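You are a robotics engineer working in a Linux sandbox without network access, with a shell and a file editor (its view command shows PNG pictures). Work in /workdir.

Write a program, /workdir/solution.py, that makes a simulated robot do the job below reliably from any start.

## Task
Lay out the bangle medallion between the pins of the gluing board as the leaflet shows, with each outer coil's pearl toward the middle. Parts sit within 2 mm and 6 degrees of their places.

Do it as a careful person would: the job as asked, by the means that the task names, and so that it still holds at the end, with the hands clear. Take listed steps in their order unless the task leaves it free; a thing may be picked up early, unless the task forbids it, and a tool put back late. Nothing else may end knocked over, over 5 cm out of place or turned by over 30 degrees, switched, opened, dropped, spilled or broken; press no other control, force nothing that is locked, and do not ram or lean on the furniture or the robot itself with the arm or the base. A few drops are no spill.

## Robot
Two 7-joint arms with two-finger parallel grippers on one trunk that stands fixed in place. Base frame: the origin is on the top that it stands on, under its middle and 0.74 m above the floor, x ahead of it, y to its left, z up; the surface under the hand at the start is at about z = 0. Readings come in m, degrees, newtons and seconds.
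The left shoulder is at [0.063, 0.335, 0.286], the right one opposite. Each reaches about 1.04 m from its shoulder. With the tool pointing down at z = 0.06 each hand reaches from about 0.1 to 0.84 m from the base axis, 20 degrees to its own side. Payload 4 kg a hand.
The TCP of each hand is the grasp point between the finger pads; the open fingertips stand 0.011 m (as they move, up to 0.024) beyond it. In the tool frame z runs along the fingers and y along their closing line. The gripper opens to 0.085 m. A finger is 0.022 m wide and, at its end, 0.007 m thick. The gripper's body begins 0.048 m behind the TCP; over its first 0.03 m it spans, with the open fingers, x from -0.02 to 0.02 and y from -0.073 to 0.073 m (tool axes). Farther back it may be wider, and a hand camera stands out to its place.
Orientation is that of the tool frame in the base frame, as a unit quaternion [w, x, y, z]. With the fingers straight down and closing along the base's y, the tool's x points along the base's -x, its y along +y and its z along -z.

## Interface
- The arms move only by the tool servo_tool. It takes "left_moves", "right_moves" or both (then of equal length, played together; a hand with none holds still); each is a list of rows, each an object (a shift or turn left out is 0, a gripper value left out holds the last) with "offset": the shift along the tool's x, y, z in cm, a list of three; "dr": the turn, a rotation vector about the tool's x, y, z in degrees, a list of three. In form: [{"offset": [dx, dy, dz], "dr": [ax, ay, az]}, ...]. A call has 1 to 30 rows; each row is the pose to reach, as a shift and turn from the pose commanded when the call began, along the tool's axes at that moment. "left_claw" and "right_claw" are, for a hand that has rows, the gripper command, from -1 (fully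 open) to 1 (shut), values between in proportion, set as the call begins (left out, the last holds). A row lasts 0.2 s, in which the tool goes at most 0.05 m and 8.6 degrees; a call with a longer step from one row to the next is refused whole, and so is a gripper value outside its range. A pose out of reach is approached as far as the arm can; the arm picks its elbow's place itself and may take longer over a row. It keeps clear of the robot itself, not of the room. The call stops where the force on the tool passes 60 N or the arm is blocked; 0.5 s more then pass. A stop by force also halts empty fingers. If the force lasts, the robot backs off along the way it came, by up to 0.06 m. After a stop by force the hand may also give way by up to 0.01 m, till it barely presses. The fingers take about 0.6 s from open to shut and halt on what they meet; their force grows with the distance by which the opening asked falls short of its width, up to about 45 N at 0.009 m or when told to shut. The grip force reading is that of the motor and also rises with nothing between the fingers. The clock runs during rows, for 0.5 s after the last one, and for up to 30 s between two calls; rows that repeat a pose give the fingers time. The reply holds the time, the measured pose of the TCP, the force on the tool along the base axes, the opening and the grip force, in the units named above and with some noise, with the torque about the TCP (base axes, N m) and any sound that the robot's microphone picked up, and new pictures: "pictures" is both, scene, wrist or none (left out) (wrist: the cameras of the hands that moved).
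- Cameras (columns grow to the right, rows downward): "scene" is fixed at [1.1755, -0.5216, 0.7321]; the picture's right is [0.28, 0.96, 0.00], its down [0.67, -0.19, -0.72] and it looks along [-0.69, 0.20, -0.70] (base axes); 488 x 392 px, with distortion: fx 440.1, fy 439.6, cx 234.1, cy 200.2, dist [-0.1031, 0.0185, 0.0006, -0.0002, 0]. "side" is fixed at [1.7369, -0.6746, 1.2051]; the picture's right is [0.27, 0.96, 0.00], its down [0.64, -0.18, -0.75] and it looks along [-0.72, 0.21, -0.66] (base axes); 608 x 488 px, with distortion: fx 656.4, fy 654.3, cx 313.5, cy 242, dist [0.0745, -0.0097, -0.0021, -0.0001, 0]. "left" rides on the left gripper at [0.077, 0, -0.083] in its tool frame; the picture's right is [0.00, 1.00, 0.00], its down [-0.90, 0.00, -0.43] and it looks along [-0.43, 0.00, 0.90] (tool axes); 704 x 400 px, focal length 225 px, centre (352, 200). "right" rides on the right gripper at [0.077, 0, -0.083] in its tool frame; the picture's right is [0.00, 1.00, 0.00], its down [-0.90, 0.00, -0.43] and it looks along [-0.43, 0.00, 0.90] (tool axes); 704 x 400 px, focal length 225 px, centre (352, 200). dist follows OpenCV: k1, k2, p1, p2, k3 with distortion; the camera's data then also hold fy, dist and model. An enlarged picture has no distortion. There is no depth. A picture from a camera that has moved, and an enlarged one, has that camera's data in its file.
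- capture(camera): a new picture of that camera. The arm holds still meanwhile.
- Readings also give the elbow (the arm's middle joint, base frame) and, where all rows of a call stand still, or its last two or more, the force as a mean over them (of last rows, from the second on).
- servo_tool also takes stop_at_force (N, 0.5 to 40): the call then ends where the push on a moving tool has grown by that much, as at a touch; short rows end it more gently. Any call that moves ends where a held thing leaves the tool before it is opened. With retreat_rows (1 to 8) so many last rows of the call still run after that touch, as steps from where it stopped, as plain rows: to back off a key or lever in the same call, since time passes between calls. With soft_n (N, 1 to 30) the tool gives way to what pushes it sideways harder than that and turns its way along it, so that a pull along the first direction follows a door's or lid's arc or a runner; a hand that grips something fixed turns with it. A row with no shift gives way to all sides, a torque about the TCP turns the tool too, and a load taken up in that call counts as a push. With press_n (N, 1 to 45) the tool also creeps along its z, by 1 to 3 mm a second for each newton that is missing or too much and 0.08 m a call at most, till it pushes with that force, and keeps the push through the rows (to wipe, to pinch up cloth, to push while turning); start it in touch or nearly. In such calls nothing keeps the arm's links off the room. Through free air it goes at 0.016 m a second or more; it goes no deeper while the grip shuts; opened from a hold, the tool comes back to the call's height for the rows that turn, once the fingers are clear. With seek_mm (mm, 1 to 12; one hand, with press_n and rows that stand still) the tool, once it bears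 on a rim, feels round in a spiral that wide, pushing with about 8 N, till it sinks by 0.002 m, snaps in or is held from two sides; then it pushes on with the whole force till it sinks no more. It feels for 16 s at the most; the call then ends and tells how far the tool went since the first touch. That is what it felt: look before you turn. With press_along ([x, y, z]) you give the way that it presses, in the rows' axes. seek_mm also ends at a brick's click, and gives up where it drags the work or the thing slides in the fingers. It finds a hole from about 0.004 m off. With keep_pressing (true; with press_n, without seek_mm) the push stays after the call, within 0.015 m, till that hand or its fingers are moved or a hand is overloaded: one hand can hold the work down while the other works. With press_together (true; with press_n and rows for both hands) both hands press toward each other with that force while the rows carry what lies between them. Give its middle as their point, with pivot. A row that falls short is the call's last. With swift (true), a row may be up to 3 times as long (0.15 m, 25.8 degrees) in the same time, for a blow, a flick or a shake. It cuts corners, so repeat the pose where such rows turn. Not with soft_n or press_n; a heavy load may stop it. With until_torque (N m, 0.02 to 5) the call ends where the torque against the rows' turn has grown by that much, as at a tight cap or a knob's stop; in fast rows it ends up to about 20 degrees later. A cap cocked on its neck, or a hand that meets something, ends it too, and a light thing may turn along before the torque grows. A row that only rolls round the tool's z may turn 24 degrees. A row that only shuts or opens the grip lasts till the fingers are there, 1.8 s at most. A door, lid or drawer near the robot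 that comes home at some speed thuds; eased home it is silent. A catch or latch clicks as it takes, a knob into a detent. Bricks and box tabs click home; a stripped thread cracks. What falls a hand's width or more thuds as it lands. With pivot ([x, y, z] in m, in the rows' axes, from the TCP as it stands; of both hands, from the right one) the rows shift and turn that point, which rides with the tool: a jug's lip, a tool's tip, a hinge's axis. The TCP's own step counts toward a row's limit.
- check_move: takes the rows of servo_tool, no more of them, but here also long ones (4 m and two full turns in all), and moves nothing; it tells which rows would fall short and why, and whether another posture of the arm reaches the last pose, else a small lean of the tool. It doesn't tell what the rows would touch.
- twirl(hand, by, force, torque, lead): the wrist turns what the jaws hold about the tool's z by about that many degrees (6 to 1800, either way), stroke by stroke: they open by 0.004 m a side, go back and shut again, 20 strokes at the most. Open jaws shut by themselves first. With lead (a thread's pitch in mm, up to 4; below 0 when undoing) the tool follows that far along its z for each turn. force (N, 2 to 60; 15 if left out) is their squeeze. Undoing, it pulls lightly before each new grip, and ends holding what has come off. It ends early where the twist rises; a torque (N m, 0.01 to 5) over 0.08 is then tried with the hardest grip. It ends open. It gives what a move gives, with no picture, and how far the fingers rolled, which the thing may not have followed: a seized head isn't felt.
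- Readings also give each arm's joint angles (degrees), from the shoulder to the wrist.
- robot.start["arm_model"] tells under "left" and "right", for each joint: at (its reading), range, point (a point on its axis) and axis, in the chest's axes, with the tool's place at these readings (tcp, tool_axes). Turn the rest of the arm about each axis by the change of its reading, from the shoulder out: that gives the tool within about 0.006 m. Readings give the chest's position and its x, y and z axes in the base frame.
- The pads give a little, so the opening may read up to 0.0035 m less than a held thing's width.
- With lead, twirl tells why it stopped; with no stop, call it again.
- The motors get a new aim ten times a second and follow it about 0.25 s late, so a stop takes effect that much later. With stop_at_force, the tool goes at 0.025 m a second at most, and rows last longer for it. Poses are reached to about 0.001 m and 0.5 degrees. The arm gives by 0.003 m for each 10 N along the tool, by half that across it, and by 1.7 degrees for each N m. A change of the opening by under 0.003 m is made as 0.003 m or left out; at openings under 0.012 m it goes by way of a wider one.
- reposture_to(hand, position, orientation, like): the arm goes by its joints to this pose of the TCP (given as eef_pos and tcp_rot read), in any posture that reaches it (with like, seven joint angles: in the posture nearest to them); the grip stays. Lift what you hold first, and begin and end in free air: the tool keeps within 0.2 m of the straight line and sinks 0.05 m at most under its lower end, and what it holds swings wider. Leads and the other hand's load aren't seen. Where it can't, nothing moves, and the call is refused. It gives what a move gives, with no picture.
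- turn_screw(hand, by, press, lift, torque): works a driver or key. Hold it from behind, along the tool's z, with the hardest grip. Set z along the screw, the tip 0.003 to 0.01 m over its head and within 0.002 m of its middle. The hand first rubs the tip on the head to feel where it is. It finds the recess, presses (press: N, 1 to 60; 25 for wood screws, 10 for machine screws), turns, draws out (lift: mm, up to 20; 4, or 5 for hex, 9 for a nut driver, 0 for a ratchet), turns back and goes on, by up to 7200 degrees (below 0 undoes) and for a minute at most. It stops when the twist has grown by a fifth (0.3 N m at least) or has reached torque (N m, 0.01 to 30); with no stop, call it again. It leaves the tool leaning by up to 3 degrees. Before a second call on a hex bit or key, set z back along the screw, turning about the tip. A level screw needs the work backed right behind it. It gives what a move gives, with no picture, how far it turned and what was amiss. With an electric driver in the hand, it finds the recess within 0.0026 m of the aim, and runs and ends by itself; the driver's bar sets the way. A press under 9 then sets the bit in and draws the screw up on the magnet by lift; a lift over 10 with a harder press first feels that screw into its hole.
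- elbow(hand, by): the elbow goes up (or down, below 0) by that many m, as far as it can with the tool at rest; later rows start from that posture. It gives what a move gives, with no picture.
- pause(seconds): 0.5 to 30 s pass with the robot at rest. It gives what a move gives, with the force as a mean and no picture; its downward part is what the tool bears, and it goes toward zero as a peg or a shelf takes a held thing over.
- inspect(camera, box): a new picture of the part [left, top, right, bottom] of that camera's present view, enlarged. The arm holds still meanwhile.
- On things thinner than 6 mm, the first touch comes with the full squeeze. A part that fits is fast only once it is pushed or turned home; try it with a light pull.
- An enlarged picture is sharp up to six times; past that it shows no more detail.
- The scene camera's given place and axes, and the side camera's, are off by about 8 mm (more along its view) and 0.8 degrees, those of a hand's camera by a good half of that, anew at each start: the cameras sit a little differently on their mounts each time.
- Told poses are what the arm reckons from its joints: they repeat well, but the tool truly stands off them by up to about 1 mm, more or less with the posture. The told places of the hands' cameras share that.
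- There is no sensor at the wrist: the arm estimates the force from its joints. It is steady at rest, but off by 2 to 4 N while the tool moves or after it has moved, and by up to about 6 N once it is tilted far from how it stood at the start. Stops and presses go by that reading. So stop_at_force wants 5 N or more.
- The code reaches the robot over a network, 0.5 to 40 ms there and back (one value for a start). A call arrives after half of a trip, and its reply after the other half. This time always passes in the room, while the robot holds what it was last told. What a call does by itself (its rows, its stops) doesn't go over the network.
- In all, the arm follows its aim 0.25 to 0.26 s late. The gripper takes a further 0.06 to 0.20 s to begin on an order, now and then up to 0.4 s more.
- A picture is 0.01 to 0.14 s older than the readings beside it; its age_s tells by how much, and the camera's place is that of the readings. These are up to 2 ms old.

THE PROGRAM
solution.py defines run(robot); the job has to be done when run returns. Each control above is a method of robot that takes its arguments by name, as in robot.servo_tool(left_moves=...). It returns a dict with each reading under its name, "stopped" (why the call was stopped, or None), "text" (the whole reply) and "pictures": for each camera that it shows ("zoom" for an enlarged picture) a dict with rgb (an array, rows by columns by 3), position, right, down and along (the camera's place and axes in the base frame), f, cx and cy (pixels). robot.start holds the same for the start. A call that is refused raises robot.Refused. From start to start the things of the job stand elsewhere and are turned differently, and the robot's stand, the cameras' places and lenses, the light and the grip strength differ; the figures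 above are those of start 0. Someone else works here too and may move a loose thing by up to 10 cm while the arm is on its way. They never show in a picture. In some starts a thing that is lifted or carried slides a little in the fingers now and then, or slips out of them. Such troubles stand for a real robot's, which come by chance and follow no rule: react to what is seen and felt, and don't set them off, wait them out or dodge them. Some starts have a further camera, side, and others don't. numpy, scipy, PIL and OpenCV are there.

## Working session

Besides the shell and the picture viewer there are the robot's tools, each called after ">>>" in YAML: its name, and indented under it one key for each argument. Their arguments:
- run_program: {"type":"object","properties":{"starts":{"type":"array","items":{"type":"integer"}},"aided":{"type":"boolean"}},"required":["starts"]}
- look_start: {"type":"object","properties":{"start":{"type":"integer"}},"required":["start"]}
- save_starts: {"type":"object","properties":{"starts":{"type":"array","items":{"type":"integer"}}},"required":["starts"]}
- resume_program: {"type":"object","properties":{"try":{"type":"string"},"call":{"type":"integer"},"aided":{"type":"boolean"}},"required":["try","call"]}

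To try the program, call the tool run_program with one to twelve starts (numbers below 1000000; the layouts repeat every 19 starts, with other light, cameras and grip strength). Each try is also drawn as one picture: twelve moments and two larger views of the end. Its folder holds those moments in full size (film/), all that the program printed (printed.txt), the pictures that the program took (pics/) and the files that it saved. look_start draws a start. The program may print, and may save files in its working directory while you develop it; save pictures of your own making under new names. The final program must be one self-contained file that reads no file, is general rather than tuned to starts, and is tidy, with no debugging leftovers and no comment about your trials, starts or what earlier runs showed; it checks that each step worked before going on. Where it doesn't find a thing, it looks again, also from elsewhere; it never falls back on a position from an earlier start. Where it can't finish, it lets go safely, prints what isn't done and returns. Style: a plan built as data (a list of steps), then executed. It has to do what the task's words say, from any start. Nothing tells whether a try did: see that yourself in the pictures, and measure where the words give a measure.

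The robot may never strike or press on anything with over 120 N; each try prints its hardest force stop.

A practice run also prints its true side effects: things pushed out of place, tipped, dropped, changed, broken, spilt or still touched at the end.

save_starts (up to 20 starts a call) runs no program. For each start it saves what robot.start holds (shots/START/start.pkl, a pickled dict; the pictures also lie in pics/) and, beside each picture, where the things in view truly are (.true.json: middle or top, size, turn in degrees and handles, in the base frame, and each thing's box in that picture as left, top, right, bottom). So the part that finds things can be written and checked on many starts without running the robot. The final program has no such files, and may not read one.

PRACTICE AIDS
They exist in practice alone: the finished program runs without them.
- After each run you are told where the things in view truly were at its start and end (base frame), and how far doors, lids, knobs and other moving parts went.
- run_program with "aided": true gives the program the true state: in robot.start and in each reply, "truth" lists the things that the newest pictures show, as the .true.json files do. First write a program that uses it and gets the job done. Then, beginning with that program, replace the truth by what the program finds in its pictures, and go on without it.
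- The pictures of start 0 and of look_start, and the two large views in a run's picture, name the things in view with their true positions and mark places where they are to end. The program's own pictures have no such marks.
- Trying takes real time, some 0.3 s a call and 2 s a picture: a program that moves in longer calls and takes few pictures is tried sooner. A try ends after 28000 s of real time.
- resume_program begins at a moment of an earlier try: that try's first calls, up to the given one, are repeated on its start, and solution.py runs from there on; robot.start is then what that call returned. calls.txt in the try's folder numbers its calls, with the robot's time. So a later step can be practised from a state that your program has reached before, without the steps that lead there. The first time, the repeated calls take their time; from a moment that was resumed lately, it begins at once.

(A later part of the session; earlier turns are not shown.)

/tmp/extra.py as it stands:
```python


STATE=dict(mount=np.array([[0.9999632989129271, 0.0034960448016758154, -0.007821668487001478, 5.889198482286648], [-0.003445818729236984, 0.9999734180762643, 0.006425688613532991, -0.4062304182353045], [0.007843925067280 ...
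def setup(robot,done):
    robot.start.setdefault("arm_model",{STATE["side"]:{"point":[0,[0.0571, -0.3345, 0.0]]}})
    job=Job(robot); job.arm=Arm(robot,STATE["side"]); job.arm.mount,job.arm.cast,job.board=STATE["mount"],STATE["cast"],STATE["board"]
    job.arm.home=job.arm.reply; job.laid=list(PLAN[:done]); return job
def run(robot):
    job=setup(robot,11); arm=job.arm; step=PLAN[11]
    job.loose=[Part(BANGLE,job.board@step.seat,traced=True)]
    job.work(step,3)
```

>>> run_program:
  starts: [52,39,40,42,44,45,47,49,50,51,53,54]
  aided: true

```text
start 52: the program ran to its end; ended at 503 s after 502 calls; force stops 0; side effects: none; picture: runs/030_start52/film.png
truly, at the start (base frame, m): pink centre piece middle [0.478, -0.255, 0.006], turned -59.0 degrees; pearl coil middle [0.705, -0.439, 0.005], turned -35.0 degrees; pearl coil middle [0.685, -0.622, 0.005], turned -158.0 degrees; pearl coil middle [0.618, -0.527, 0.005], turned -145.0 degrees; pearl coil middle [0.705, -0.516, 0.005], turned -29.0 degrees; pearl coil middle [0.565, -0.551, 0.005], turned 79.0 degrees; pearl coil middle [0.637, -0.586, 0.005], turned -84.0 degrees; pearl coil middle [0.488, -0.649, 0.005], turned 121.0 degrees; pearl coil middle [0.418, -0.624, 0.005], turned 21.0 degrees; thin bangle middle [0.342, -0.233, 0.018], turned 139.0 degrees; thin bangle middle [0.277, -0.307, 0.018], turned 139.0 degrees; thin bangle middle [0.213, -0.38, 0.018], turned 139.0 degrees; loose pearl middle [0.445, -0.339, 0.017], turned 135.0 degrees; hanging ring middle [0.369, -0.362, 0.004], turned 43.0 degrees; tight pompom middle [0.325, -0.53, 0.017], turned 144.0 degrees; medallion leaflet middle [0.272, -0.701, 0.133], turned 134.0 degrees
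truly, at the end (base frame, m): pink centre piece middle [0.496, -0.451, 0.024], turned -82.0 degrees; pearl coil middle [0.545, -0.451, 0.023], turned 2.0 degrees; pearl coil middle [0.447, -0.451, 0.023], turned -179.0 degrees; pearl coil middle [0.495, -0.501, 0.023], turned -87.0 degrees; pearl coil middle [0.531, -0.417, 0.023], turned 45.0 degrees; pearl coil middle [0.462, -0.485, 0.023], turned -134.0 degrees; pearl coil middle [0.531, -0.486, 0.023], turned -42.0 degrees; pearl coil middle [0.462, -0.416, 0.023], turned 134.0 degrees; pearl coil middle [0.496, -0.402, 0.023], turned 92.0 degrees; thin bangle middle [0.496, -0.451, 0.024], turned 102.0 degrees; thin bangle middle [0.496, -0.451, 0.021], turned 139.0 degrees; thin bangle middle [0.496, -0.451, 0.027], turned 124.0 degrees; loose pearl middle [0.497, -0.451, 0.024], turned 120.0 degrees; hanging ring middle [0.434, -0.515, 0.022], turned 20.0 degrees; tight pompom middle [0.557, -0.391, 0.035], turned 174.0 degrees; gluing board middle [0.496, -0.451, 0.016], turned 135.0 degrees
coil 2: it doesn't lie on its seat yet.
bangle 1: it doesn't lie on its seat yet.
The medallion is laid out.
real 429 s, 181 pictures

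start 39: the program ran to its end; ended at 601 s after 580 calls; force stops 0; side effects: none; picture: runs/030_start39/film.png
truly, at the start (base frame, m): pink centre piece middle [0.471, -0.198, 0.006], turned -44.0 degrees; pearl coil middle [0.626, -0.338, 0.005], turned -53.0 degrees; pearl coil middle [0.658, -0.469, 0.005], turned 154.0 degrees; pearl coil middle [0.626, -0.521, 0.005], turned -130.0 degrees; pearl coil middle [0.735, -0.457, 0.005], turned -51.0 degrees; pearl coil middle [0.564, -0.565, 0.005], turned 78.0 degrees; pearl coil middle [0.624, -0.606, 0.005], turned -108.0 degrees; pearl coil middle [0.518, -0.627, 0.005], turned 147.0 degrees; pearl coil middle [0.682, -0.566, 0.005], turned 64.0 degrees; thin bangle middle [0.347, -0.234, 0.018], turned 138.0 degrees; thin bangle middle [0.281, -0.306, 0.018], turned 138.0 degrees; thin bangle middle [0.215, -0.379, 0.018], turned 138.0 degrees; hanging ring middle [0.387, -0.317, 0.004], turned 105.0 degrees; tight pompom middle [0.304, -0.405, 0.017], turned -93.0 degrees; gluing board middle [0.497, -0.451, 0.016], turned 135.0 degrees; medallion leaflet middle [0.223, -0.666, 0.133], turned 137.0 degrees
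truly, at the end (base frame, m): pink centre piece middle [0.497, -0.45, 0.024], turned -75.0 degrees; pearl coil middle [0.545, -0.45, 0.023], turned -1.0 degrees; pearl coil middle [0.531, -0.486, 0.023], turned -45.0 degrees; pearl coil middle [0.497, -0.5, 0.023], turned -89.0 degrees; pearl coil middle [0.531, -0.416, 0.024], turned 45.0 degrees; pearl coil middle [0.462, -0.486, 0.023], turned -135.0 degrees; pearl coil middle [0.496, -0.401, 0.023], turned 89.0 degrees; pearl coil middle [0.462, -0.415, 0.023], turned 135.0 degrees; pearl coil middle [0.447, -0.45, 0.023], turned 179.0 degrees; thin bangle middle [0.496, -0.452, 0.024], turned 96.0 degrees; thin bangle middle [0.497, -0.452, 0.021], turned 107.0 degrees; thin bangle middle [0.497, -0.451, 0.027], turned 145.0 degrees; loose pearl middle [0.496, -0.45, 0.024], turned 122.0 degrees; hanging ring middle [0.434, -0.514, 0.022], turned 75.0 degrees; tight pompom middle [0.557, -0.39, 0.035], turned -78.0 degrees; gluing board middle [0.497, -0.451, 0.016], turned 135.0 degrees
coil 2: it is no longer where it was.
coil 2: it doesn't lie on its seat yet.
bangle 1: it doesn't lie on its seat yet.
bangle 2: it doesn't lie on its seat yet.
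The medallion is laid out.
real 512 s, 205 pictures

start 40: the program ran to its end; ended at 471 s after 443 calls; force stops 0; side effects: none; picture: runs/030_start40/film.png
truly, at the start (base frame, m): pink centre piece middle [0.563, -0.248, 0.006], turned -111.0 degrees; pearl coil middle [0.675, -0.386, 0.005], turned -74.0 degrees; pearl coil middle [0.7, -0.515, 0.005], turned 136.0 degrees; pearl coil middle [0.656, -0.462, 0.005], turned -155.0 degrees; pearl coil middle [0.687, -0.573, 0.005], turned -49.0 degrees; pearl coil middle [0.589, -0.551, 0.005], turned 69.0 degrees; pearl coil middle [0.637, -0.639, 0.005], turned -81.0 degrees; pearl coil middle [0.488, -0.639, 0.005], turned 132.0 degrees; pearl coil middle [0.53, -0.664, 0.005], turned 39.0 degrees; thin bangle middle [0.37, -0.241, 0.018], turned 133.0 degrees; thin bangle middle [0.299, -0.308, 0.018], turned 133.0 degrees; thin bangle middle [0.227, -0.375, 0.018], turned 133.0 degrees; hanging ring middle [0.401, -0.363, 0.004], turned 168.0 degrees; tight pompom middle [0.314, -0.538, 0.017], turned 159.0 degrees; medallion leaflet middle [0.229, -0.661, 0.133], turned 137.0 degrees; gluing board middle [0.497, -0.451, 0.016], turned 135.0 degrees
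truly, at the end (base frame, m): pink centre piece middle [0.497, -0.451, 0.024], turned -134.0 degrees; pearl coil middle [0.546, -0.451, 0.023], turned 3.0 degrees; pearl coil middle [0.531, -0.416, 0.023], turned 44.0 degrees; pearl coil middle [0.531, -0.486, 0.023], turned -45.0 degrees; pearl coil middle [0.496, -0.402, 0.023], turned 93.0 degrees; pearl coil middle [0.462, -0.486, 0.023], turned -136.0 degrees; pearl coil middle [0.448, -0.451, 0.023], turned 179.0 degrees; pearl coil middle [0.496, -0.5, 0.023], turned -91.0 degrees; pearl coil middle [0.462, -0.417, 0.023], turned 134.0 degrees; thin bangle middle [0.497, -0.45, 0.024], turned 105.0 degrees; thin bangle middle [0.497, -0.451, 0.021], turned 102.0 degrees; thin bangle middle [0.497, -0.45, 0.027], turned 110.0 degrees; loose pearl middle [0.497, -0.452, 0.024], turned 115.0 degrees; hanging ring middle [0.433, -0.514, 0.022], turned 138.0 degrees; tight pompom middle [0.557, -0.391, 0.035], turned -172.0 degrees; gluing board middle [0.497, -0.451, 0.016], turned 135.0 degrees
The medallion is laid out.
real 400 s, 167 pictures

start 42: the program ran to its end; ended at 570 s after 539 calls; force stops 0; side effects: none; picture: runs/030_start42/film.png
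truly, at the start (base frame, m): pink centre piece middle [0.493, -0.253, 0.006], turned -163.0 degrees; pearl coil middle [0.659, -0.469, 0.005], turned -72.0 degrees; pearl coil middle [0.737, -0.492, 0.005], turned 161.0 degrees; pearl coil middle [0.629, -0.515, 0.005], turned -152.0 degrees; pearl coil middle [0.694, -0.565, 0.005], turned -23.0 degrees; pearl coil middle [0.548, -0.567, 0.005], turned 67.0 degrees; pearl coil middle [0.607, -0.606, 0.005], turned -108.0 degrees; pearl coil middle [0.492, -0.629, 0.005], turned 36.0 degrees; pearl coil middle [0.642, -0.668, 0.005], turned 57.0 degrees; thin bangle middle [0.389, -0.163, 0.018], turned 135.0 degrees; thin bangle middle [0.32, -0.232, 0.018], turned 135.0 degrees; thin bangle middle [0.251, -0.302, 0.018], turned 135.0 degrees; loose pearl middle [0.403, -0.307, 0.017], turned 128.0 degrees; hanging ring middle [0.346, -0.383, 0.004], turned -23.0 degrees; tight pompom middle [0.251, -0.431, 0.017], turned 74.0 degrees; medallion leaflet middle [0.27, -0.652, 0.133], turned 135.0 degrees
truly, at the end (base frame, m): pink centre piece middle [0.496, -0.451, 0.024], turned 173.0 degrees; pearl coil middle [0.546, -0.45, 0.023], turned -1.0 degrees; pearl coil middle [0.462, -0.416, 0.023], turned 133.0 degrees; pearl coil middle [0.532, -0.486, 0.023], turned -44.0 degrees; pearl coil middle [0.496, -0.402, 0.023], turned 91.0 degrees; pearl coil middle [0.462, -0.485, 0.023], turned -136.0 degrees; pearl coil middle [0.531, -0.416, 0.023], turned 46.0 degrees; pearl coil middle [0.497, -0.5, 0.023], turned -90.0 degrees; pearl coil middle [0.447, -0.451, 0.023], turned -180.0 degrees; thin bangle middle [0.497, -0.451, 0.027], turned 91.0 degrees; thin bangle middle [0.496, -0.45, 0.021], turned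 98.0 degrees; thin bangle middle [0.498, -0.451, 0.024], turned 102.0 degrees; loose pearl middle [0.496, -0.45, 0.024], turned 106.0 degrees; hanging ring middle [0.434, -0.513, 0.022], turned -39.0 degrees; tight pompom middle [0.557, -0.39, 0.035], turned 105.0 degrees; gluing board middle [0.497, -0.451, 0.016], turned 135.0 degrees
bangle 2: it doesn't lie on its seat yet.
bangle 3: it doesn't lie on its seat yet.
The medallion is laid out.
real 469 s, 190 pictures

start 44: the program ran to its end; ended at 629 s after 654 calls; force stops 0; side effects: none; picture: runs/030_start44/film.png
truly, at the start (base frame, m): pink centre piece middle [0.438, -0.384, 0.006], turned 126.0 degrees; pearl coil middle [0.708, -0.509, 0.005], turned -61.0 degrees; pearl coil middle [0.798, -0.505, 0.005], turned -178.0 degrees; pearl coil middle [0.66, -0.56, 0.005], turned -130.0 degrees; pearl coil middle [0.723, -0.575, 0.005], turned -53.0 degrees; pearl coil middle [0.607, -0.605, 0.005], turned 103.0 degrees; pearl coil middle [0.652, -0.655, 0.005], turned -117.0 degrees; pearl coil middle [0.449, -0.65, 0.005], turned 157.0 degrees; pearl coil middle [0.667, -0.713, 0.005], turned 32.0 degrees; thin bangle middle [0.404, -0.232, 0.018], turned 141.0 degrees; thin bangle middle [0.342, -0.308, 0.018], turned 141.0 degrees; thin bangle middle [0.28, -0.384, 0.018], turned 141.0 degrees; hanging ring middle [0.309, -0.479, 0.004], turned -16.0 degrees; tight pompom middle [0.517, -0.689, 0.017], turned 109.0 degrees; gluing board middle [0.532, -0.486, 0.016], turned 135.0 degrees; medallion leaflet middle [0.247, -0.657, 0.133], turned 139.0 degrees
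truly, at the end (base frame, m): pink centre piece middle [0.531, -0.486, 0.024], turned 111.0 degrees; pearl coil middle [0.58, -0.487, 0.023], turned -1.0 degrees; pearl coil middle [0.497, -0.451, 0.023], turned 137.0 degrees; pearl coil middle [0.566, -0.521, 0.023], turned -49.0 degrees; pearl coil middle [0.567, -0.452, 0.023], turned 43.0 degrees; pearl coil middle [0.532, -0.536, 0.023], turned -90.0 degrees; pearl coil middle [0.532, -0.437, 0.023], turned 88.0 degrees; pearl coil middle [0.497, -0.521, 0.023], turned -135.0 degrees; pearl coil middle [0.482, -0.486, 0.023], turned 180.0 degrees; thin bangle middle [0.532, -0.487, 0.027], turned 103.0 degrees; thin bangle middle [0.531, -0.486, 0.021], turned 118.0 degrees; thin bangle middle [0.532, -0.487, 0.024], turned -151.0 degrees; loose pearl middle [0.532, -0.487, 0.024], turned 98.0 degrees; hanging ring middle [0.469, -0.55, 0.022], turned -16.0 degrees; tight pompom middle [0.593, -0.426, 0.035], turned 122.0 degrees; gluing board middle [0.532, -0.486, 0.016], turned 135.0 degrees
coil 3: it doesn't lie on its seat yet.
coil 3: it doesn't lie on its seat yet.
coil 3: it doesn't lie on its seat yet.
coil 5: it doesn't lie on its seat yet.
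coil 3: the fingers can't get at it.
coil 3: the fingers can't get at it.
The medallion is laid out.
real 559 s, 257 pictures

start 45: the program ran to its end; ended at 554 s after 544 calls; force stops 0; side effects: none; picture: runs/030_start45/film.png
truly, at the start (base frame, m): pink centre piece middle [0.459, -0.291, 0.006], turned 149.0 degrees; pearl coil middle [0.667, -0.444, 0.005], turned -54.0 degrees; pearl coil middle [0.718, -0.42, 0.005], turned -177.0 degrees; pearl coil middle [0.635, -0.511, 0.005], turned -137.0 degrees; pearl coil middle [0.728, -0.494, 0.005], turned -45.0 degrees; pearl coil middle [0.568, -0.549, 0.005], turned 61.0 degrees; pearl coil middle [0.687, -0.597, 0.005], turned -105.0 degrees; pearl coil middle [0.496, -0.652, 0.005], turned 157.0 degrees; pearl coil middle [0.525, -0.601, 0.005], turned 18.0 degrees; thin bangle middle [0.393, -0.192, 0.018], turned 130.0 degrees; thin bangle middle [0.318, -0.255, 0.018], turned 130.0 degrees; thin bangle middle [0.243, -0.317, 0.018], turned 130.0 degrees; loose pearl middle [0.366, -0.381, 0.017], turned 134.0 degrees; hanging ring middle [0.629, -0.321, 0.004], turned -93.0 degrees; tight pompom middle [0.294, -0.406, 0.017], turned -44.0 degrees; gluing board middle [0.497, -0.451, 0.016], turned 135.0 degrees
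truly, at the end (base frame, m): pink centre piece middle [0.496, -0.451, 0.024], turned 132.0 degrees; pearl coil middle [0.546, -0.451, 0.023], turned 0.0 degrees; pearl coil middle [0.532, -0.417, 0.023], turned 44.0 degrees; pearl coil middle [0.531, -0.485, 0.023], turned -41.0 degrees; pearl coil middle [0.497, -0.402, 0.023], turned 87.0 degrees; pearl coil middle [0.461, -0.486, 0.023], turned -137.0 degrees; pearl coil middle [0.447, -0.451, 0.024], turned 180.0 degrees; pearl coil middle [0.462, -0.416, 0.024], turned 134.0 degrees; pearl coil middle [0.496, -0.5, 0.023], turned -87.0 degrees; thin bangle middle [0.496, -0.451, 0.024], turned 93.0 degrees; thin bangle middle [0.497, -0.45, 0.021], turned 101.0 degrees; thin bangle middle [0.496, -0.451, 0.027], turned 129.0 degrees; loose pearl middle [0.497, -0.451, 0.024], turned 126.0 degrees; hanging ring middle [0.434, -0.515, 0.022], turned -123.0 degrees; tight pompom middle [0.558, -0.39, 0.035], turned -14.0 degrees; gluing board middle [0.496, -0.451, 0.016], turned 135.0 degrees
centre piece: the fingers closed on nothing.
coil 2: it doesn't lie on its seat yet.
bangle 2: it doesn't lie on its seat yet.
The medallion is laid out.
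real 478 s, 202 pictures

start 47: the program ran to its end; ended at 536 s after 512 calls; force stops 0; side effects: none; picture: runs/030_start47/film.png
truly, at the start (base frame, m): pink centre piece middle [0.471, -0.237, 0.006], turned 37.0 degrees; pearl coil middle [0.711, -0.434, 0.005], turned -64.0 degrees; pearl coil middle [0.686, -0.504, 0.005], turned 141.0 degrees; pearl coil middle [0.619, -0.512, 0.005], turned -134.0 degrees; pearl coil middle [0.653, -0.556, 0.005], turned -34.0 degrees; pearl coil middle [0.565, -0.556, 0.005], turned 80.0 degrees; pearl coil middle [0.623, -0.604, 0.005], turned -85.0 degrees; pearl coil middle [0.488, -0.629, 0.005], turned 146.0 degrees; pearl coil middle [0.589, -0.697, 0.005], turned 4.0 degrees; thin bangle middle [0.391, -0.175, 0.018], turned 136.0 degrees; thin bangle middle [0.323, -0.246, 0.018], turned 136.0 degrees; thin bangle middle [0.255, -0.316, 0.018], turned 136.0 degrees; loose pearl middle [0.39, -0.29, 0.017], turned 123.0 degrees; hanging ring middle [0.179, -0.383, 0.004], turned -114.0 degrees; tight pompom middle [0.364, -0.393, 0.017], turned 126.0 degrees; medallion leaflet middle [0.278, -0.674, 0.133], turned 128.0 degrees
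truly, at the end (base frame, m): pink centre piece middle [0.496, -0.451, 0.024], turned 7.0 degrees; pearl coil middle [0.531, -0.416, 0.023], turned 45.0 degrees; pearl coil middle [0.545, -0.451, 0.023], turned 1.0 degrees; pearl coil middle [0.496, -0.5, 0.023], turned -91.0 degrees; pearl coil middle [0.531, -0.485, 0.023], turned -45.0 degrees; pearl coil middle [0.461, -0.486, 0.023], turned -136.0 degrees; pearl coil middle [0.462, -0.416, 0.023], turned 136.0 degrees; pearl coil middle [0.497, -0.402, 0.023], turned 90.0 degrees; pearl coil middle [0.447, -0.451, 0.023], turned 180.0 degrees; thin bangle middle [0.496, -0.451, 0.027], turned 99.0 degrees; thin bangle middle [0.496, -0.451, 0.021], turned 98.0 degrees; thin bangle middle [0.497, -0.451, 0.024], turned 91.0 degrees; loose pearl middle [0.496, -0.451, 0.024], turned 101.0 degrees; hanging ring middle [0.434, -0.514, 0.022], turned -114.0 degrees; tight pompom middle [0.557, -0.39, 0.035], turned 135.0 degrees; gluing board middle [0.496, -0.451, 0.016], turned 135.0 degrees
bangle 1: it doesn't lie on its seat yet.
bangle 1: it doesn't lie on its seat yet.
The medallion is laid out.
real 452 s, 185 pictures

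start 49: the program ran to its end; ended at 515 s after 522 calls; force stops 0; side effects: none; picture: runs/030_start49/film.png
truly, at the start (base frame, m): pink centre piece middle [0.527, -0.203, 0.006], turned 21.0 degrees; pearl coil middle [0.656, -0.368, 0.005], turned -49.0 degrees; pearl coil middle [0.73, -0.576, 0.005], turned 153.0 degrees; pearl coil middle [0.61, -0.499, 0.005], turned -151.0 degrees; pearl coil middle [0.667, -0.471, 0.005], turned -59.0 degrees; pearl coil middle [0.559, -0.562, 0.005], turned 82.0 degrees; pearl coil middle [0.635, -0.589, 0.005], turned -71.0 degrees; pearl coil middle [0.522, -0.622, 0.005], turned 154.0 degrees; pearl coil middle [0.56, -0.666, 0.005], turned 21.0 degrees; thin bangle middle [0.395, -0.19, 0.018], turned 138.0 degrees; thin bangle middle [0.33, -0.263, 0.018], turned 138.0 degrees; thin bangle middle [0.264, -0.336, 0.018], turned 138.0 degrees; loose pearl middle [0.405, -0.292, 0.017], turned 162.0 degrees; hanging ring middle [0.368, -0.369, 0.004], turned 143.0 degrees; tight pompom middle [0.326, -0.426, 0.017], turned -29.0 degrees; medallion leaflet middle [0.307, -0.685, 0.133], turned 149.0 degrees
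truly, at the end (base frame, m): pink centre piece middle [0.496, -0.451, 0.024], turned -9.0 degrees; pearl coil middle [0.545, -0.451, 0.023], turned 0.0 degrees; pearl coil middle [0.447, -0.452, 0.023], turned 180.0 degrees; pearl coil middle [0.496, -0.5, 0.023], turned -91.0 degrees; pearl coil middle [0.531, -0.486, 0.023], turned -45.0 degrees; pearl coil middle [0.462, -0.485, 0.023], turned -137.0 degrees; pearl coil middle [0.531, -0.417, 0.023], turned 44.0 degrees; pearl coil middle [0.497, -0.402, 0.023], turned 89.0 degrees; pearl coil middle [0.462, -0.416, 0.023], turned 135.0 degrees; thin bangle middle [0.496, -0.451, 0.027], turned 101.0 degrees; thin bangle middle [0.497, -0.452, 0.021], turned 108.0 degrees; thin bangle middle [0.497, -0.451, 0.024], turned 129.0 degrees; loose pearl middle [0.496, -0.451, 0.024], turned 139.0 degrees; hanging ring middle [0.434, -0.514, 0.022], turned 121.0 degrees; tight pompom middle [0.559, -0.39, 0.035], turned -12.0 degrees; gluing board middle [0.497, -0.451, 0.016], turned 135.0 degrees
pompom: it doesn't lie on its seat yet.
The medallion is laid out.
real 430 s, 173 pictures

start 50: the program ran to its end; ended at 499 s after 499 calls; force stops 0; side effects: none; picture: runs/030_start50/film.png
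truly, at the start (base frame, m): pink centre piece middle [0.517, -0.244, 0.006], turned 138.0 degrees; pearl coil middle [0.686, -0.434, 0.005], turned -24.0 degrees; pearl coil middle [0.731, -0.476, 0.005], turned 153.0 degrees; pearl coil middle [0.605, -0.515, 0.005], turned -144.0 degrees; pearl coil middle [0.699, -0.522, 0.005], turned 1.0 degrees; pearl coil middle [0.559, -0.551, 0.005], turned 72.0 degrees; pearl coil middle [0.615, -0.609, 0.005], turned -106.0 degrees; pearl coil middle [0.45, -0.641, 0.005], turned 172.0 degrees; pearl coil middle [0.561, -0.703, 0.005], turned 141.0 degrees; thin bangle middle [0.395, -0.183, 0.018], turned 132.0 degrees; thin bangle middle [0.323, -0.249, 0.018], turned 132.0 degrees; thin bangle middle [0.25, -0.315, 0.018], turned 132.0 degrees; loose pearl middle [0.46, -0.31, 0.017], turned 111.0 degrees; hanging ring middle [0.384, -0.328, 0.004], turned 38.0 degrees; tight pompom middle [0.335, -0.531, 0.017], turned 115.0 degrees; medallion leaflet middle [0.319, -0.728, 0.133], turned 137.0 degrees
truly, at the end (base frame, m): pink centre piece middle [0.496, -0.45, 0.024], turned 116.0 degrees; pearl coil middle [0.546, -0.45, 0.023], turned 1.0 degrees; pearl coil middle [0.462, -0.416, 0.023], turned 135.0 degrees; pearl coil middle [0.496, -0.5, 0.023], turned -90.0 degrees; pearl coil middle [0.53, -0.416, 0.023], turned 44.0 degrees; pearl coil middle [0.462, -0.485, 0.023], turned -135.0 degrees; pearl coil middle [0.531, -0.485, 0.023], turned -46.0 degrees; pearl coil middle [0.497, -0.402, 0.023], turned 89.0 degrees; pearl coil middle [0.448, -0.45, 0.024], turned -180.0 degrees; thin bangle middle [0.497, -0.449, 0.028], turned 95.0 degrees; thin bangle middle [0.496, -0.45, 0.021], turned 102.0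 degrees; thin bangle middle [0.497, -0.451, 0.024], turned 109.0 degrees; loose pearl middle [0.497, -0.451, 0.024], turned 96.0 degrees; hanging ring middle [0.434, -0.514, 0.022], turned 8.0 degrees; tight pompom middle [0.557, -0.389, 0.035], turned 148.0 degrees; gluing board middle [0.496, -0.45, 0.016], turned 135.0 degrees
The medallion is laid out.
real 425 s, 172 pictures

start 51: the program ran to its end; ended at 573 s after 534 calls; force stops 0; side effects: none; picture: runs/030_start51/film.png
truly, at the start (base frame, m): pink centre piece middle [0.437, -0.265, 0.006], turned -53.0 degrees; pearl coil middle [0.701, -0.419, 0.005], turned -41.0 degrees; pearl coil middle [0.756, -0.53, 0.005], turned 163.0 degrees; pearl coil middle [0.67, -0.485, 0.005], turned -152.0 degrees; pearl coil middle [0.625, -0.516, 0.005], turned -37.0 degrees; pearl coil middle [0.562, -0.559, 0.005], turned 61.0 degrees; pearl coil middle [0.67, -0.582, 0.005], turned -88.0 degrees; pearl coil middle [0.614, -0.618, 0.005], turned 123.0 degrees; pearl coil middle [0.525, -0.664, 0.005], turned 21.0 degrees; thin bangle middle [0.375, -0.196, 0.018], turned 133.0 degrees; thin bangle middle [0.303, -0.263, 0.018], turned 133.0 degrees; thin bangle middle [0.232, -0.33, 0.018], turned 133.0 degrees; loose pearl middle [0.387, -0.344, 0.017], turned 141.0 degrees; hanging ring middle [0.611, -0.303, 0.004], turned 98.0 degrees; tight pompom middle [0.268, -0.422, 0.017], turned 110.0 degrees; gluing board middle [0.496, -0.451, 0.016], turned 135.0 degrees
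truly, at the end (base frame, m): pink centre piece middle [0.496, -0.451, 0.024], turned -74.0 degrees; pearl coil middle [0.545, -0.451, 0.023], turned 1.0 degrees; pearl coil middle [0.447, -0.451, 0.023], turned 179.0 degrees; pearl coil middle [0.531, -0.485, 0.023], turned -44.0 degrees; pearl coil middle [0.496, -0.5, 0.023], turned -89.0 degrees; pearl coil middle [0.461, -0.486, 0.023], turned -136.0 degrees; pearl coil middle [0.531, -0.416, 0.023], turned 45.0 degrees; pearl coil middle [0.497, -0.402, 0.023], turned 89.0 degrees; pearl coil middle [0.462, -0.416, 0.023], turned 135.0 degrees; thin bangle middle [0.495, -0.452, 0.024], turned 96.0 degrees; thin bangle middle [0.495, -0.451, 0.021], turned 103.0 degrees; thin bangle middle [0.497, -0.451, 0.027], turned 105.0 degrees; loose pearl middle [0.497, -0.45, 0.024], turned 126.0 degrees; hanging ring middle [0.434, -0.514, 0.022], turned 61.0 degrees; tight pompom middle [0.557, -0.391, 0.035], turned 134.0 degrees; gluing board middle [0.496, -0.451, 0.016], turned 135.0 degrees
coil 2: it is no longer where it was.
bangle 2: it doesn't lie on its seat yet.
The medallion is laid out.
real 502 s, 190 pictures

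start 53: the program ran to its end; ended at 565 s after 557 calls; force stops 0; side effects: none; picture: runs/030_start53/film.png
truly, at the start (base frame, m): pink centre piece middle [0.473, -0.239, 0.006], turned 173.0 degrees; pearl coil middle [0.662, -0.47, 0.005], turned -61.0 degrees; pearl coil middle [0.741, -0.489, 0.005], turned -166.0 degrees; pearl coil middle [0.626, -0.512, 0.005], turned -122.0 degrees; pearl coil middle [0.718, -0.549, 0.005], turned 6.0 degrees; pearl coil middle [0.575, -0.548, 0.005], turned 84.0 degrees; pearl coil middle [0.647, -0.595, 0.005], turned -110.0 degrees; pearl coil middle [0.526, -0.593, 0.005], turned 118.0 degrees; pearl coil middle [0.589, -0.689, 0.005], turned 28.0 degrees; thin bangle middle [0.373, -0.186, 0.018], turned 138.0 degrees; thin bangle middle [0.307, -0.259, 0.018], turned 138.0 degrees; thin bangle middle [0.241, -0.331, 0.018], turned 138.0 degrees; loose pearl middle [0.417, -0.342, 0.017], turned 131.0 degrees; hanging ring middle [0.31, -0.396, 0.004], turned 135.0 degrees; tight pompom middle [0.219, -0.45, 0.017], turned -161.0 degrees; medallion leaflet middle [0.325, -0.711, 0.133], turned 131.0 degrees
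truly, at the end (base frame, m): pink centre piece middle [0.496, -0.45, 0.024], turned 143.0 degrees; pearl coil middle [0.545, -0.45, 0.023], turned -1.0 degrees; pearl coil middle [0.497, -0.401, 0.023], turned 89.0 degrees; pearl coil middle [0.531, -0.485, 0.023], turned -44.0 degrees; pearl coil middle [0.462, -0.415, 0.023], turned 136.0 degrees; pearl coil middle [0.496, -0.499, 0.023], turned -89.0 degrees; pearl coil middle [0.531, -0.416, 0.023], turned 46.0 degrees; pearl coil middle [0.461, -0.485, 0.023], turned -136.0 degrees; pearl coil middle [0.447, -0.451, 0.023], turned -180.0 degrees; thin bangle middle [0.496, -0.449, 0.027], turned 104.0 degrees; thin bangle middle [0.496, -0.45, 0.021], turned 93.0 degrees; thin bangle middle [0.495, -0.449, 0.024], turned 122.0 degrees; loose pearl middle [0.496, -0.45, 0.024], turned 117.0 degrees; hanging ring middle [0.433, -0.513, 0.022], turned 120.0 degrees; tight pompom middle [0.556, -0.39, 0.035], turned -114.0 degrees; gluing board middle [0.496, -0.45, 0.016], turned 135.0 degrees
bangle 1: it doesn't lie on its seat yet.
bangle 3: it doesn't lie on its seat yet.
The medallion is laid out.
real 459 s, 190 pictures

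start 54: the program ran to its end; ended at 580 s after 558 calls; force stops 0; side effects: none; picture: runs/030_start54/film.png
truly, at the start (base frame, m): pink centre piece middle [0.507, -0.239, 0.006], turned 144.0 degrees; pearl coil middle [0.7, -0.413, 0.005], turned -72.0 degrees; pearl coil middle [0.74, -0.483, 0.005], turned 176.0 degrees; pearl coil middle [0.63, -0.503, 0.005], turned -142.0 degrees; pearl coil middle [0.685, -0.55, 0.005], turned -27.0 degrees; pearl coil middle [0.584, -0.557, 0.005], turned 48.0 degrees; pearl coil middle [0.636, -0.604, 0.005], turned -100.0 degrees; pearl coil middle [0.497, -0.633, 0.005], turned 159.0 degrees; pearl coil middle [0.56, -0.615, 0.005], turned 21.0 degrees; thin bangle middle [0.385, -0.196, 0.018], turned 131.0 degrees; thin bangle middle [0.311, -0.261, 0.018], turned 131.0 degrees; thin bangle middle [0.238, -0.326, 0.018], turned 131.0 degrees; loose pearl middle [0.375, -0.298, 0.017], turned 136.0 degrees; hanging ring middle [0.401, -0.358, 0.004], turned -160.0 degrees; tight pompom middle [0.422, -0.267, 0.017], turned 41.0 degrees; medallion leaflet middle [0.313, -0.698, 0.133], turned 139.0 degrees
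truly, at the end (base frame, m): pink centre piece middle [0.496, -0.451, 0.024], turned 122.0 degrees; pearl coil middle [0.545, -0.451, 0.023], turned 4.0 degrees; pearl coil middle [0.447, -0.45, 0.023], turned -180.0 degrees; pearl coil middle [0.531, -0.486, 0.023], turned -44.0 degrees; pearl coil middle [0.531, -0.416, 0.023], turned 46.0 degrees; pearl coil middle [0.462, -0.486, 0.023], turned -136.0 degrees; pearl coil middle [0.462, -0.416, 0.023], turned 133.0 degrees; pearl coil middle [0.497, -0.402, 0.023], turned 90.0 degrees; pearl coil middle [0.497, -0.5, 0.023], turned -87.0 degrees; thin bangle middle [0.497, -0.45, 0.024], turned 93.0 degrees; thin bangle middle [0.495, -0.451, 0.021], turned 102.0 degrees; thin bangle middle [0.497, -0.45, 0.027], turned 115.0 degrees; loose pearl middle [0.497, -0.452, 0.024], turned 114.0 degrees; hanging ring middle [0.434, -0.515, 0.022], turned 179.0 degrees; tight pompom middle [0.557, -0.391, 0.035], turned 27.0 degrees; gluing board middle [0.497, -0.451, 0.016], turned 135.0 degrees
coil 2: it doesn't lie on its seat yet.
coil 6: it doesn't lie on its seat yet.
bangle 1: it doesn't lie on its seat yet.
bangle 2: it doesn't lie on its seat yet.
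bangle 3: it doesn't lie on its seat yet.
The medallion is laid out.
real 490 s, 206 pictures
```

```bash
cd /workdir; ls; ls src dev; wc -l src/*.py; cat dev/build.sh; cat dev/tr.sh
```

```text
__pycache__
dev
pics
runs
shots
solution.py
src
start0
dev:
a.png
b.png
ba0.pkl
ba0.py
bl.pkl
build.sh
coil011.pkl
coilcal.pkl
cp.pkl
e.py
env.py
exp1.py
final_v1.py
gr.py
hook.py
lay.py
leaflet.png
lib0.py
m1.png
m2.png
mkres.py
pins.py
polar.npy
q.py
rect.py
show.py
sp.py
sp2.py
sub.py
t1.py
t10.py
t11.py
t12.py
t13.py
t14.py
t15.py
t16.py
t17.py
t18.py
t19.py
t2.py
t20.py
t21.py
t22.py
t23.py
t3.py
t30.py
t31.py
t32.py
t33.py
t34.py
t35.py
t36.py
t37.py
t4.py
t40.py
t41.py
t42.py
t43.py
t44.py
t45.py
t46.py
t47.py
t48.py
t5.py
t50.py
t51.py
t52.py
t53.py
t54.py
t55.py
t56.py
t57.py
t58.py
t59.py
t6.py
t60.py
t61.py
t62.py
t63.py
t64.py
t65.py
t7.py
t8.py
t9.py
tr.sh
ut.py
x1.py
x2.py
x3.py

src:
00_head.py
10_geometry.py
20_view.py
30_fit.py
40_board.py
45_parts.py
50_arm.py
60_ground.py
70_plan.py
80_job.py
   19 src/00_head.py
   79 src/10_geometry.py
   94 src/20_view.py
   87 src/30_fit.py
   86 src/40_board.py
  200 src/45_parts.py
  177 src/50_arm.py
  113 src/60_ground.py
   34 src/70_plan.py
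  577 src/80_job.py
 1466 total
#!/bin/bash
# build.sh final | dev [extra.py]
cd /workdir
if [ "$1" = final ]; then cat src/*.py > solution.py; else cat src/*.py $2 dev/hook.py > solution.py; fi
python -m py_compile solution.py && wc -l solution.py
#!/bin/bash
# tr.sh run: short trace
grep -v -E '^  view .*(survey|calibrate|seek_board|check_board)|refit|recovered|made out|^    held' /workdir/runs/$1/trace.txt | sed -E 's/ q \[[^]]*\]//; s/ +/ /g; s/\[ /[/g; s/ \]/]/g; s/locate [a-z ]* at/ L/; s/share //; s/TRUTH/T/; s/\. / /g; s/\.\]/]/g; s/look_down_at/down/; s/check_hold/hold/; s/ wr[0-9]+//' | cut -c1-${W:-170}
```

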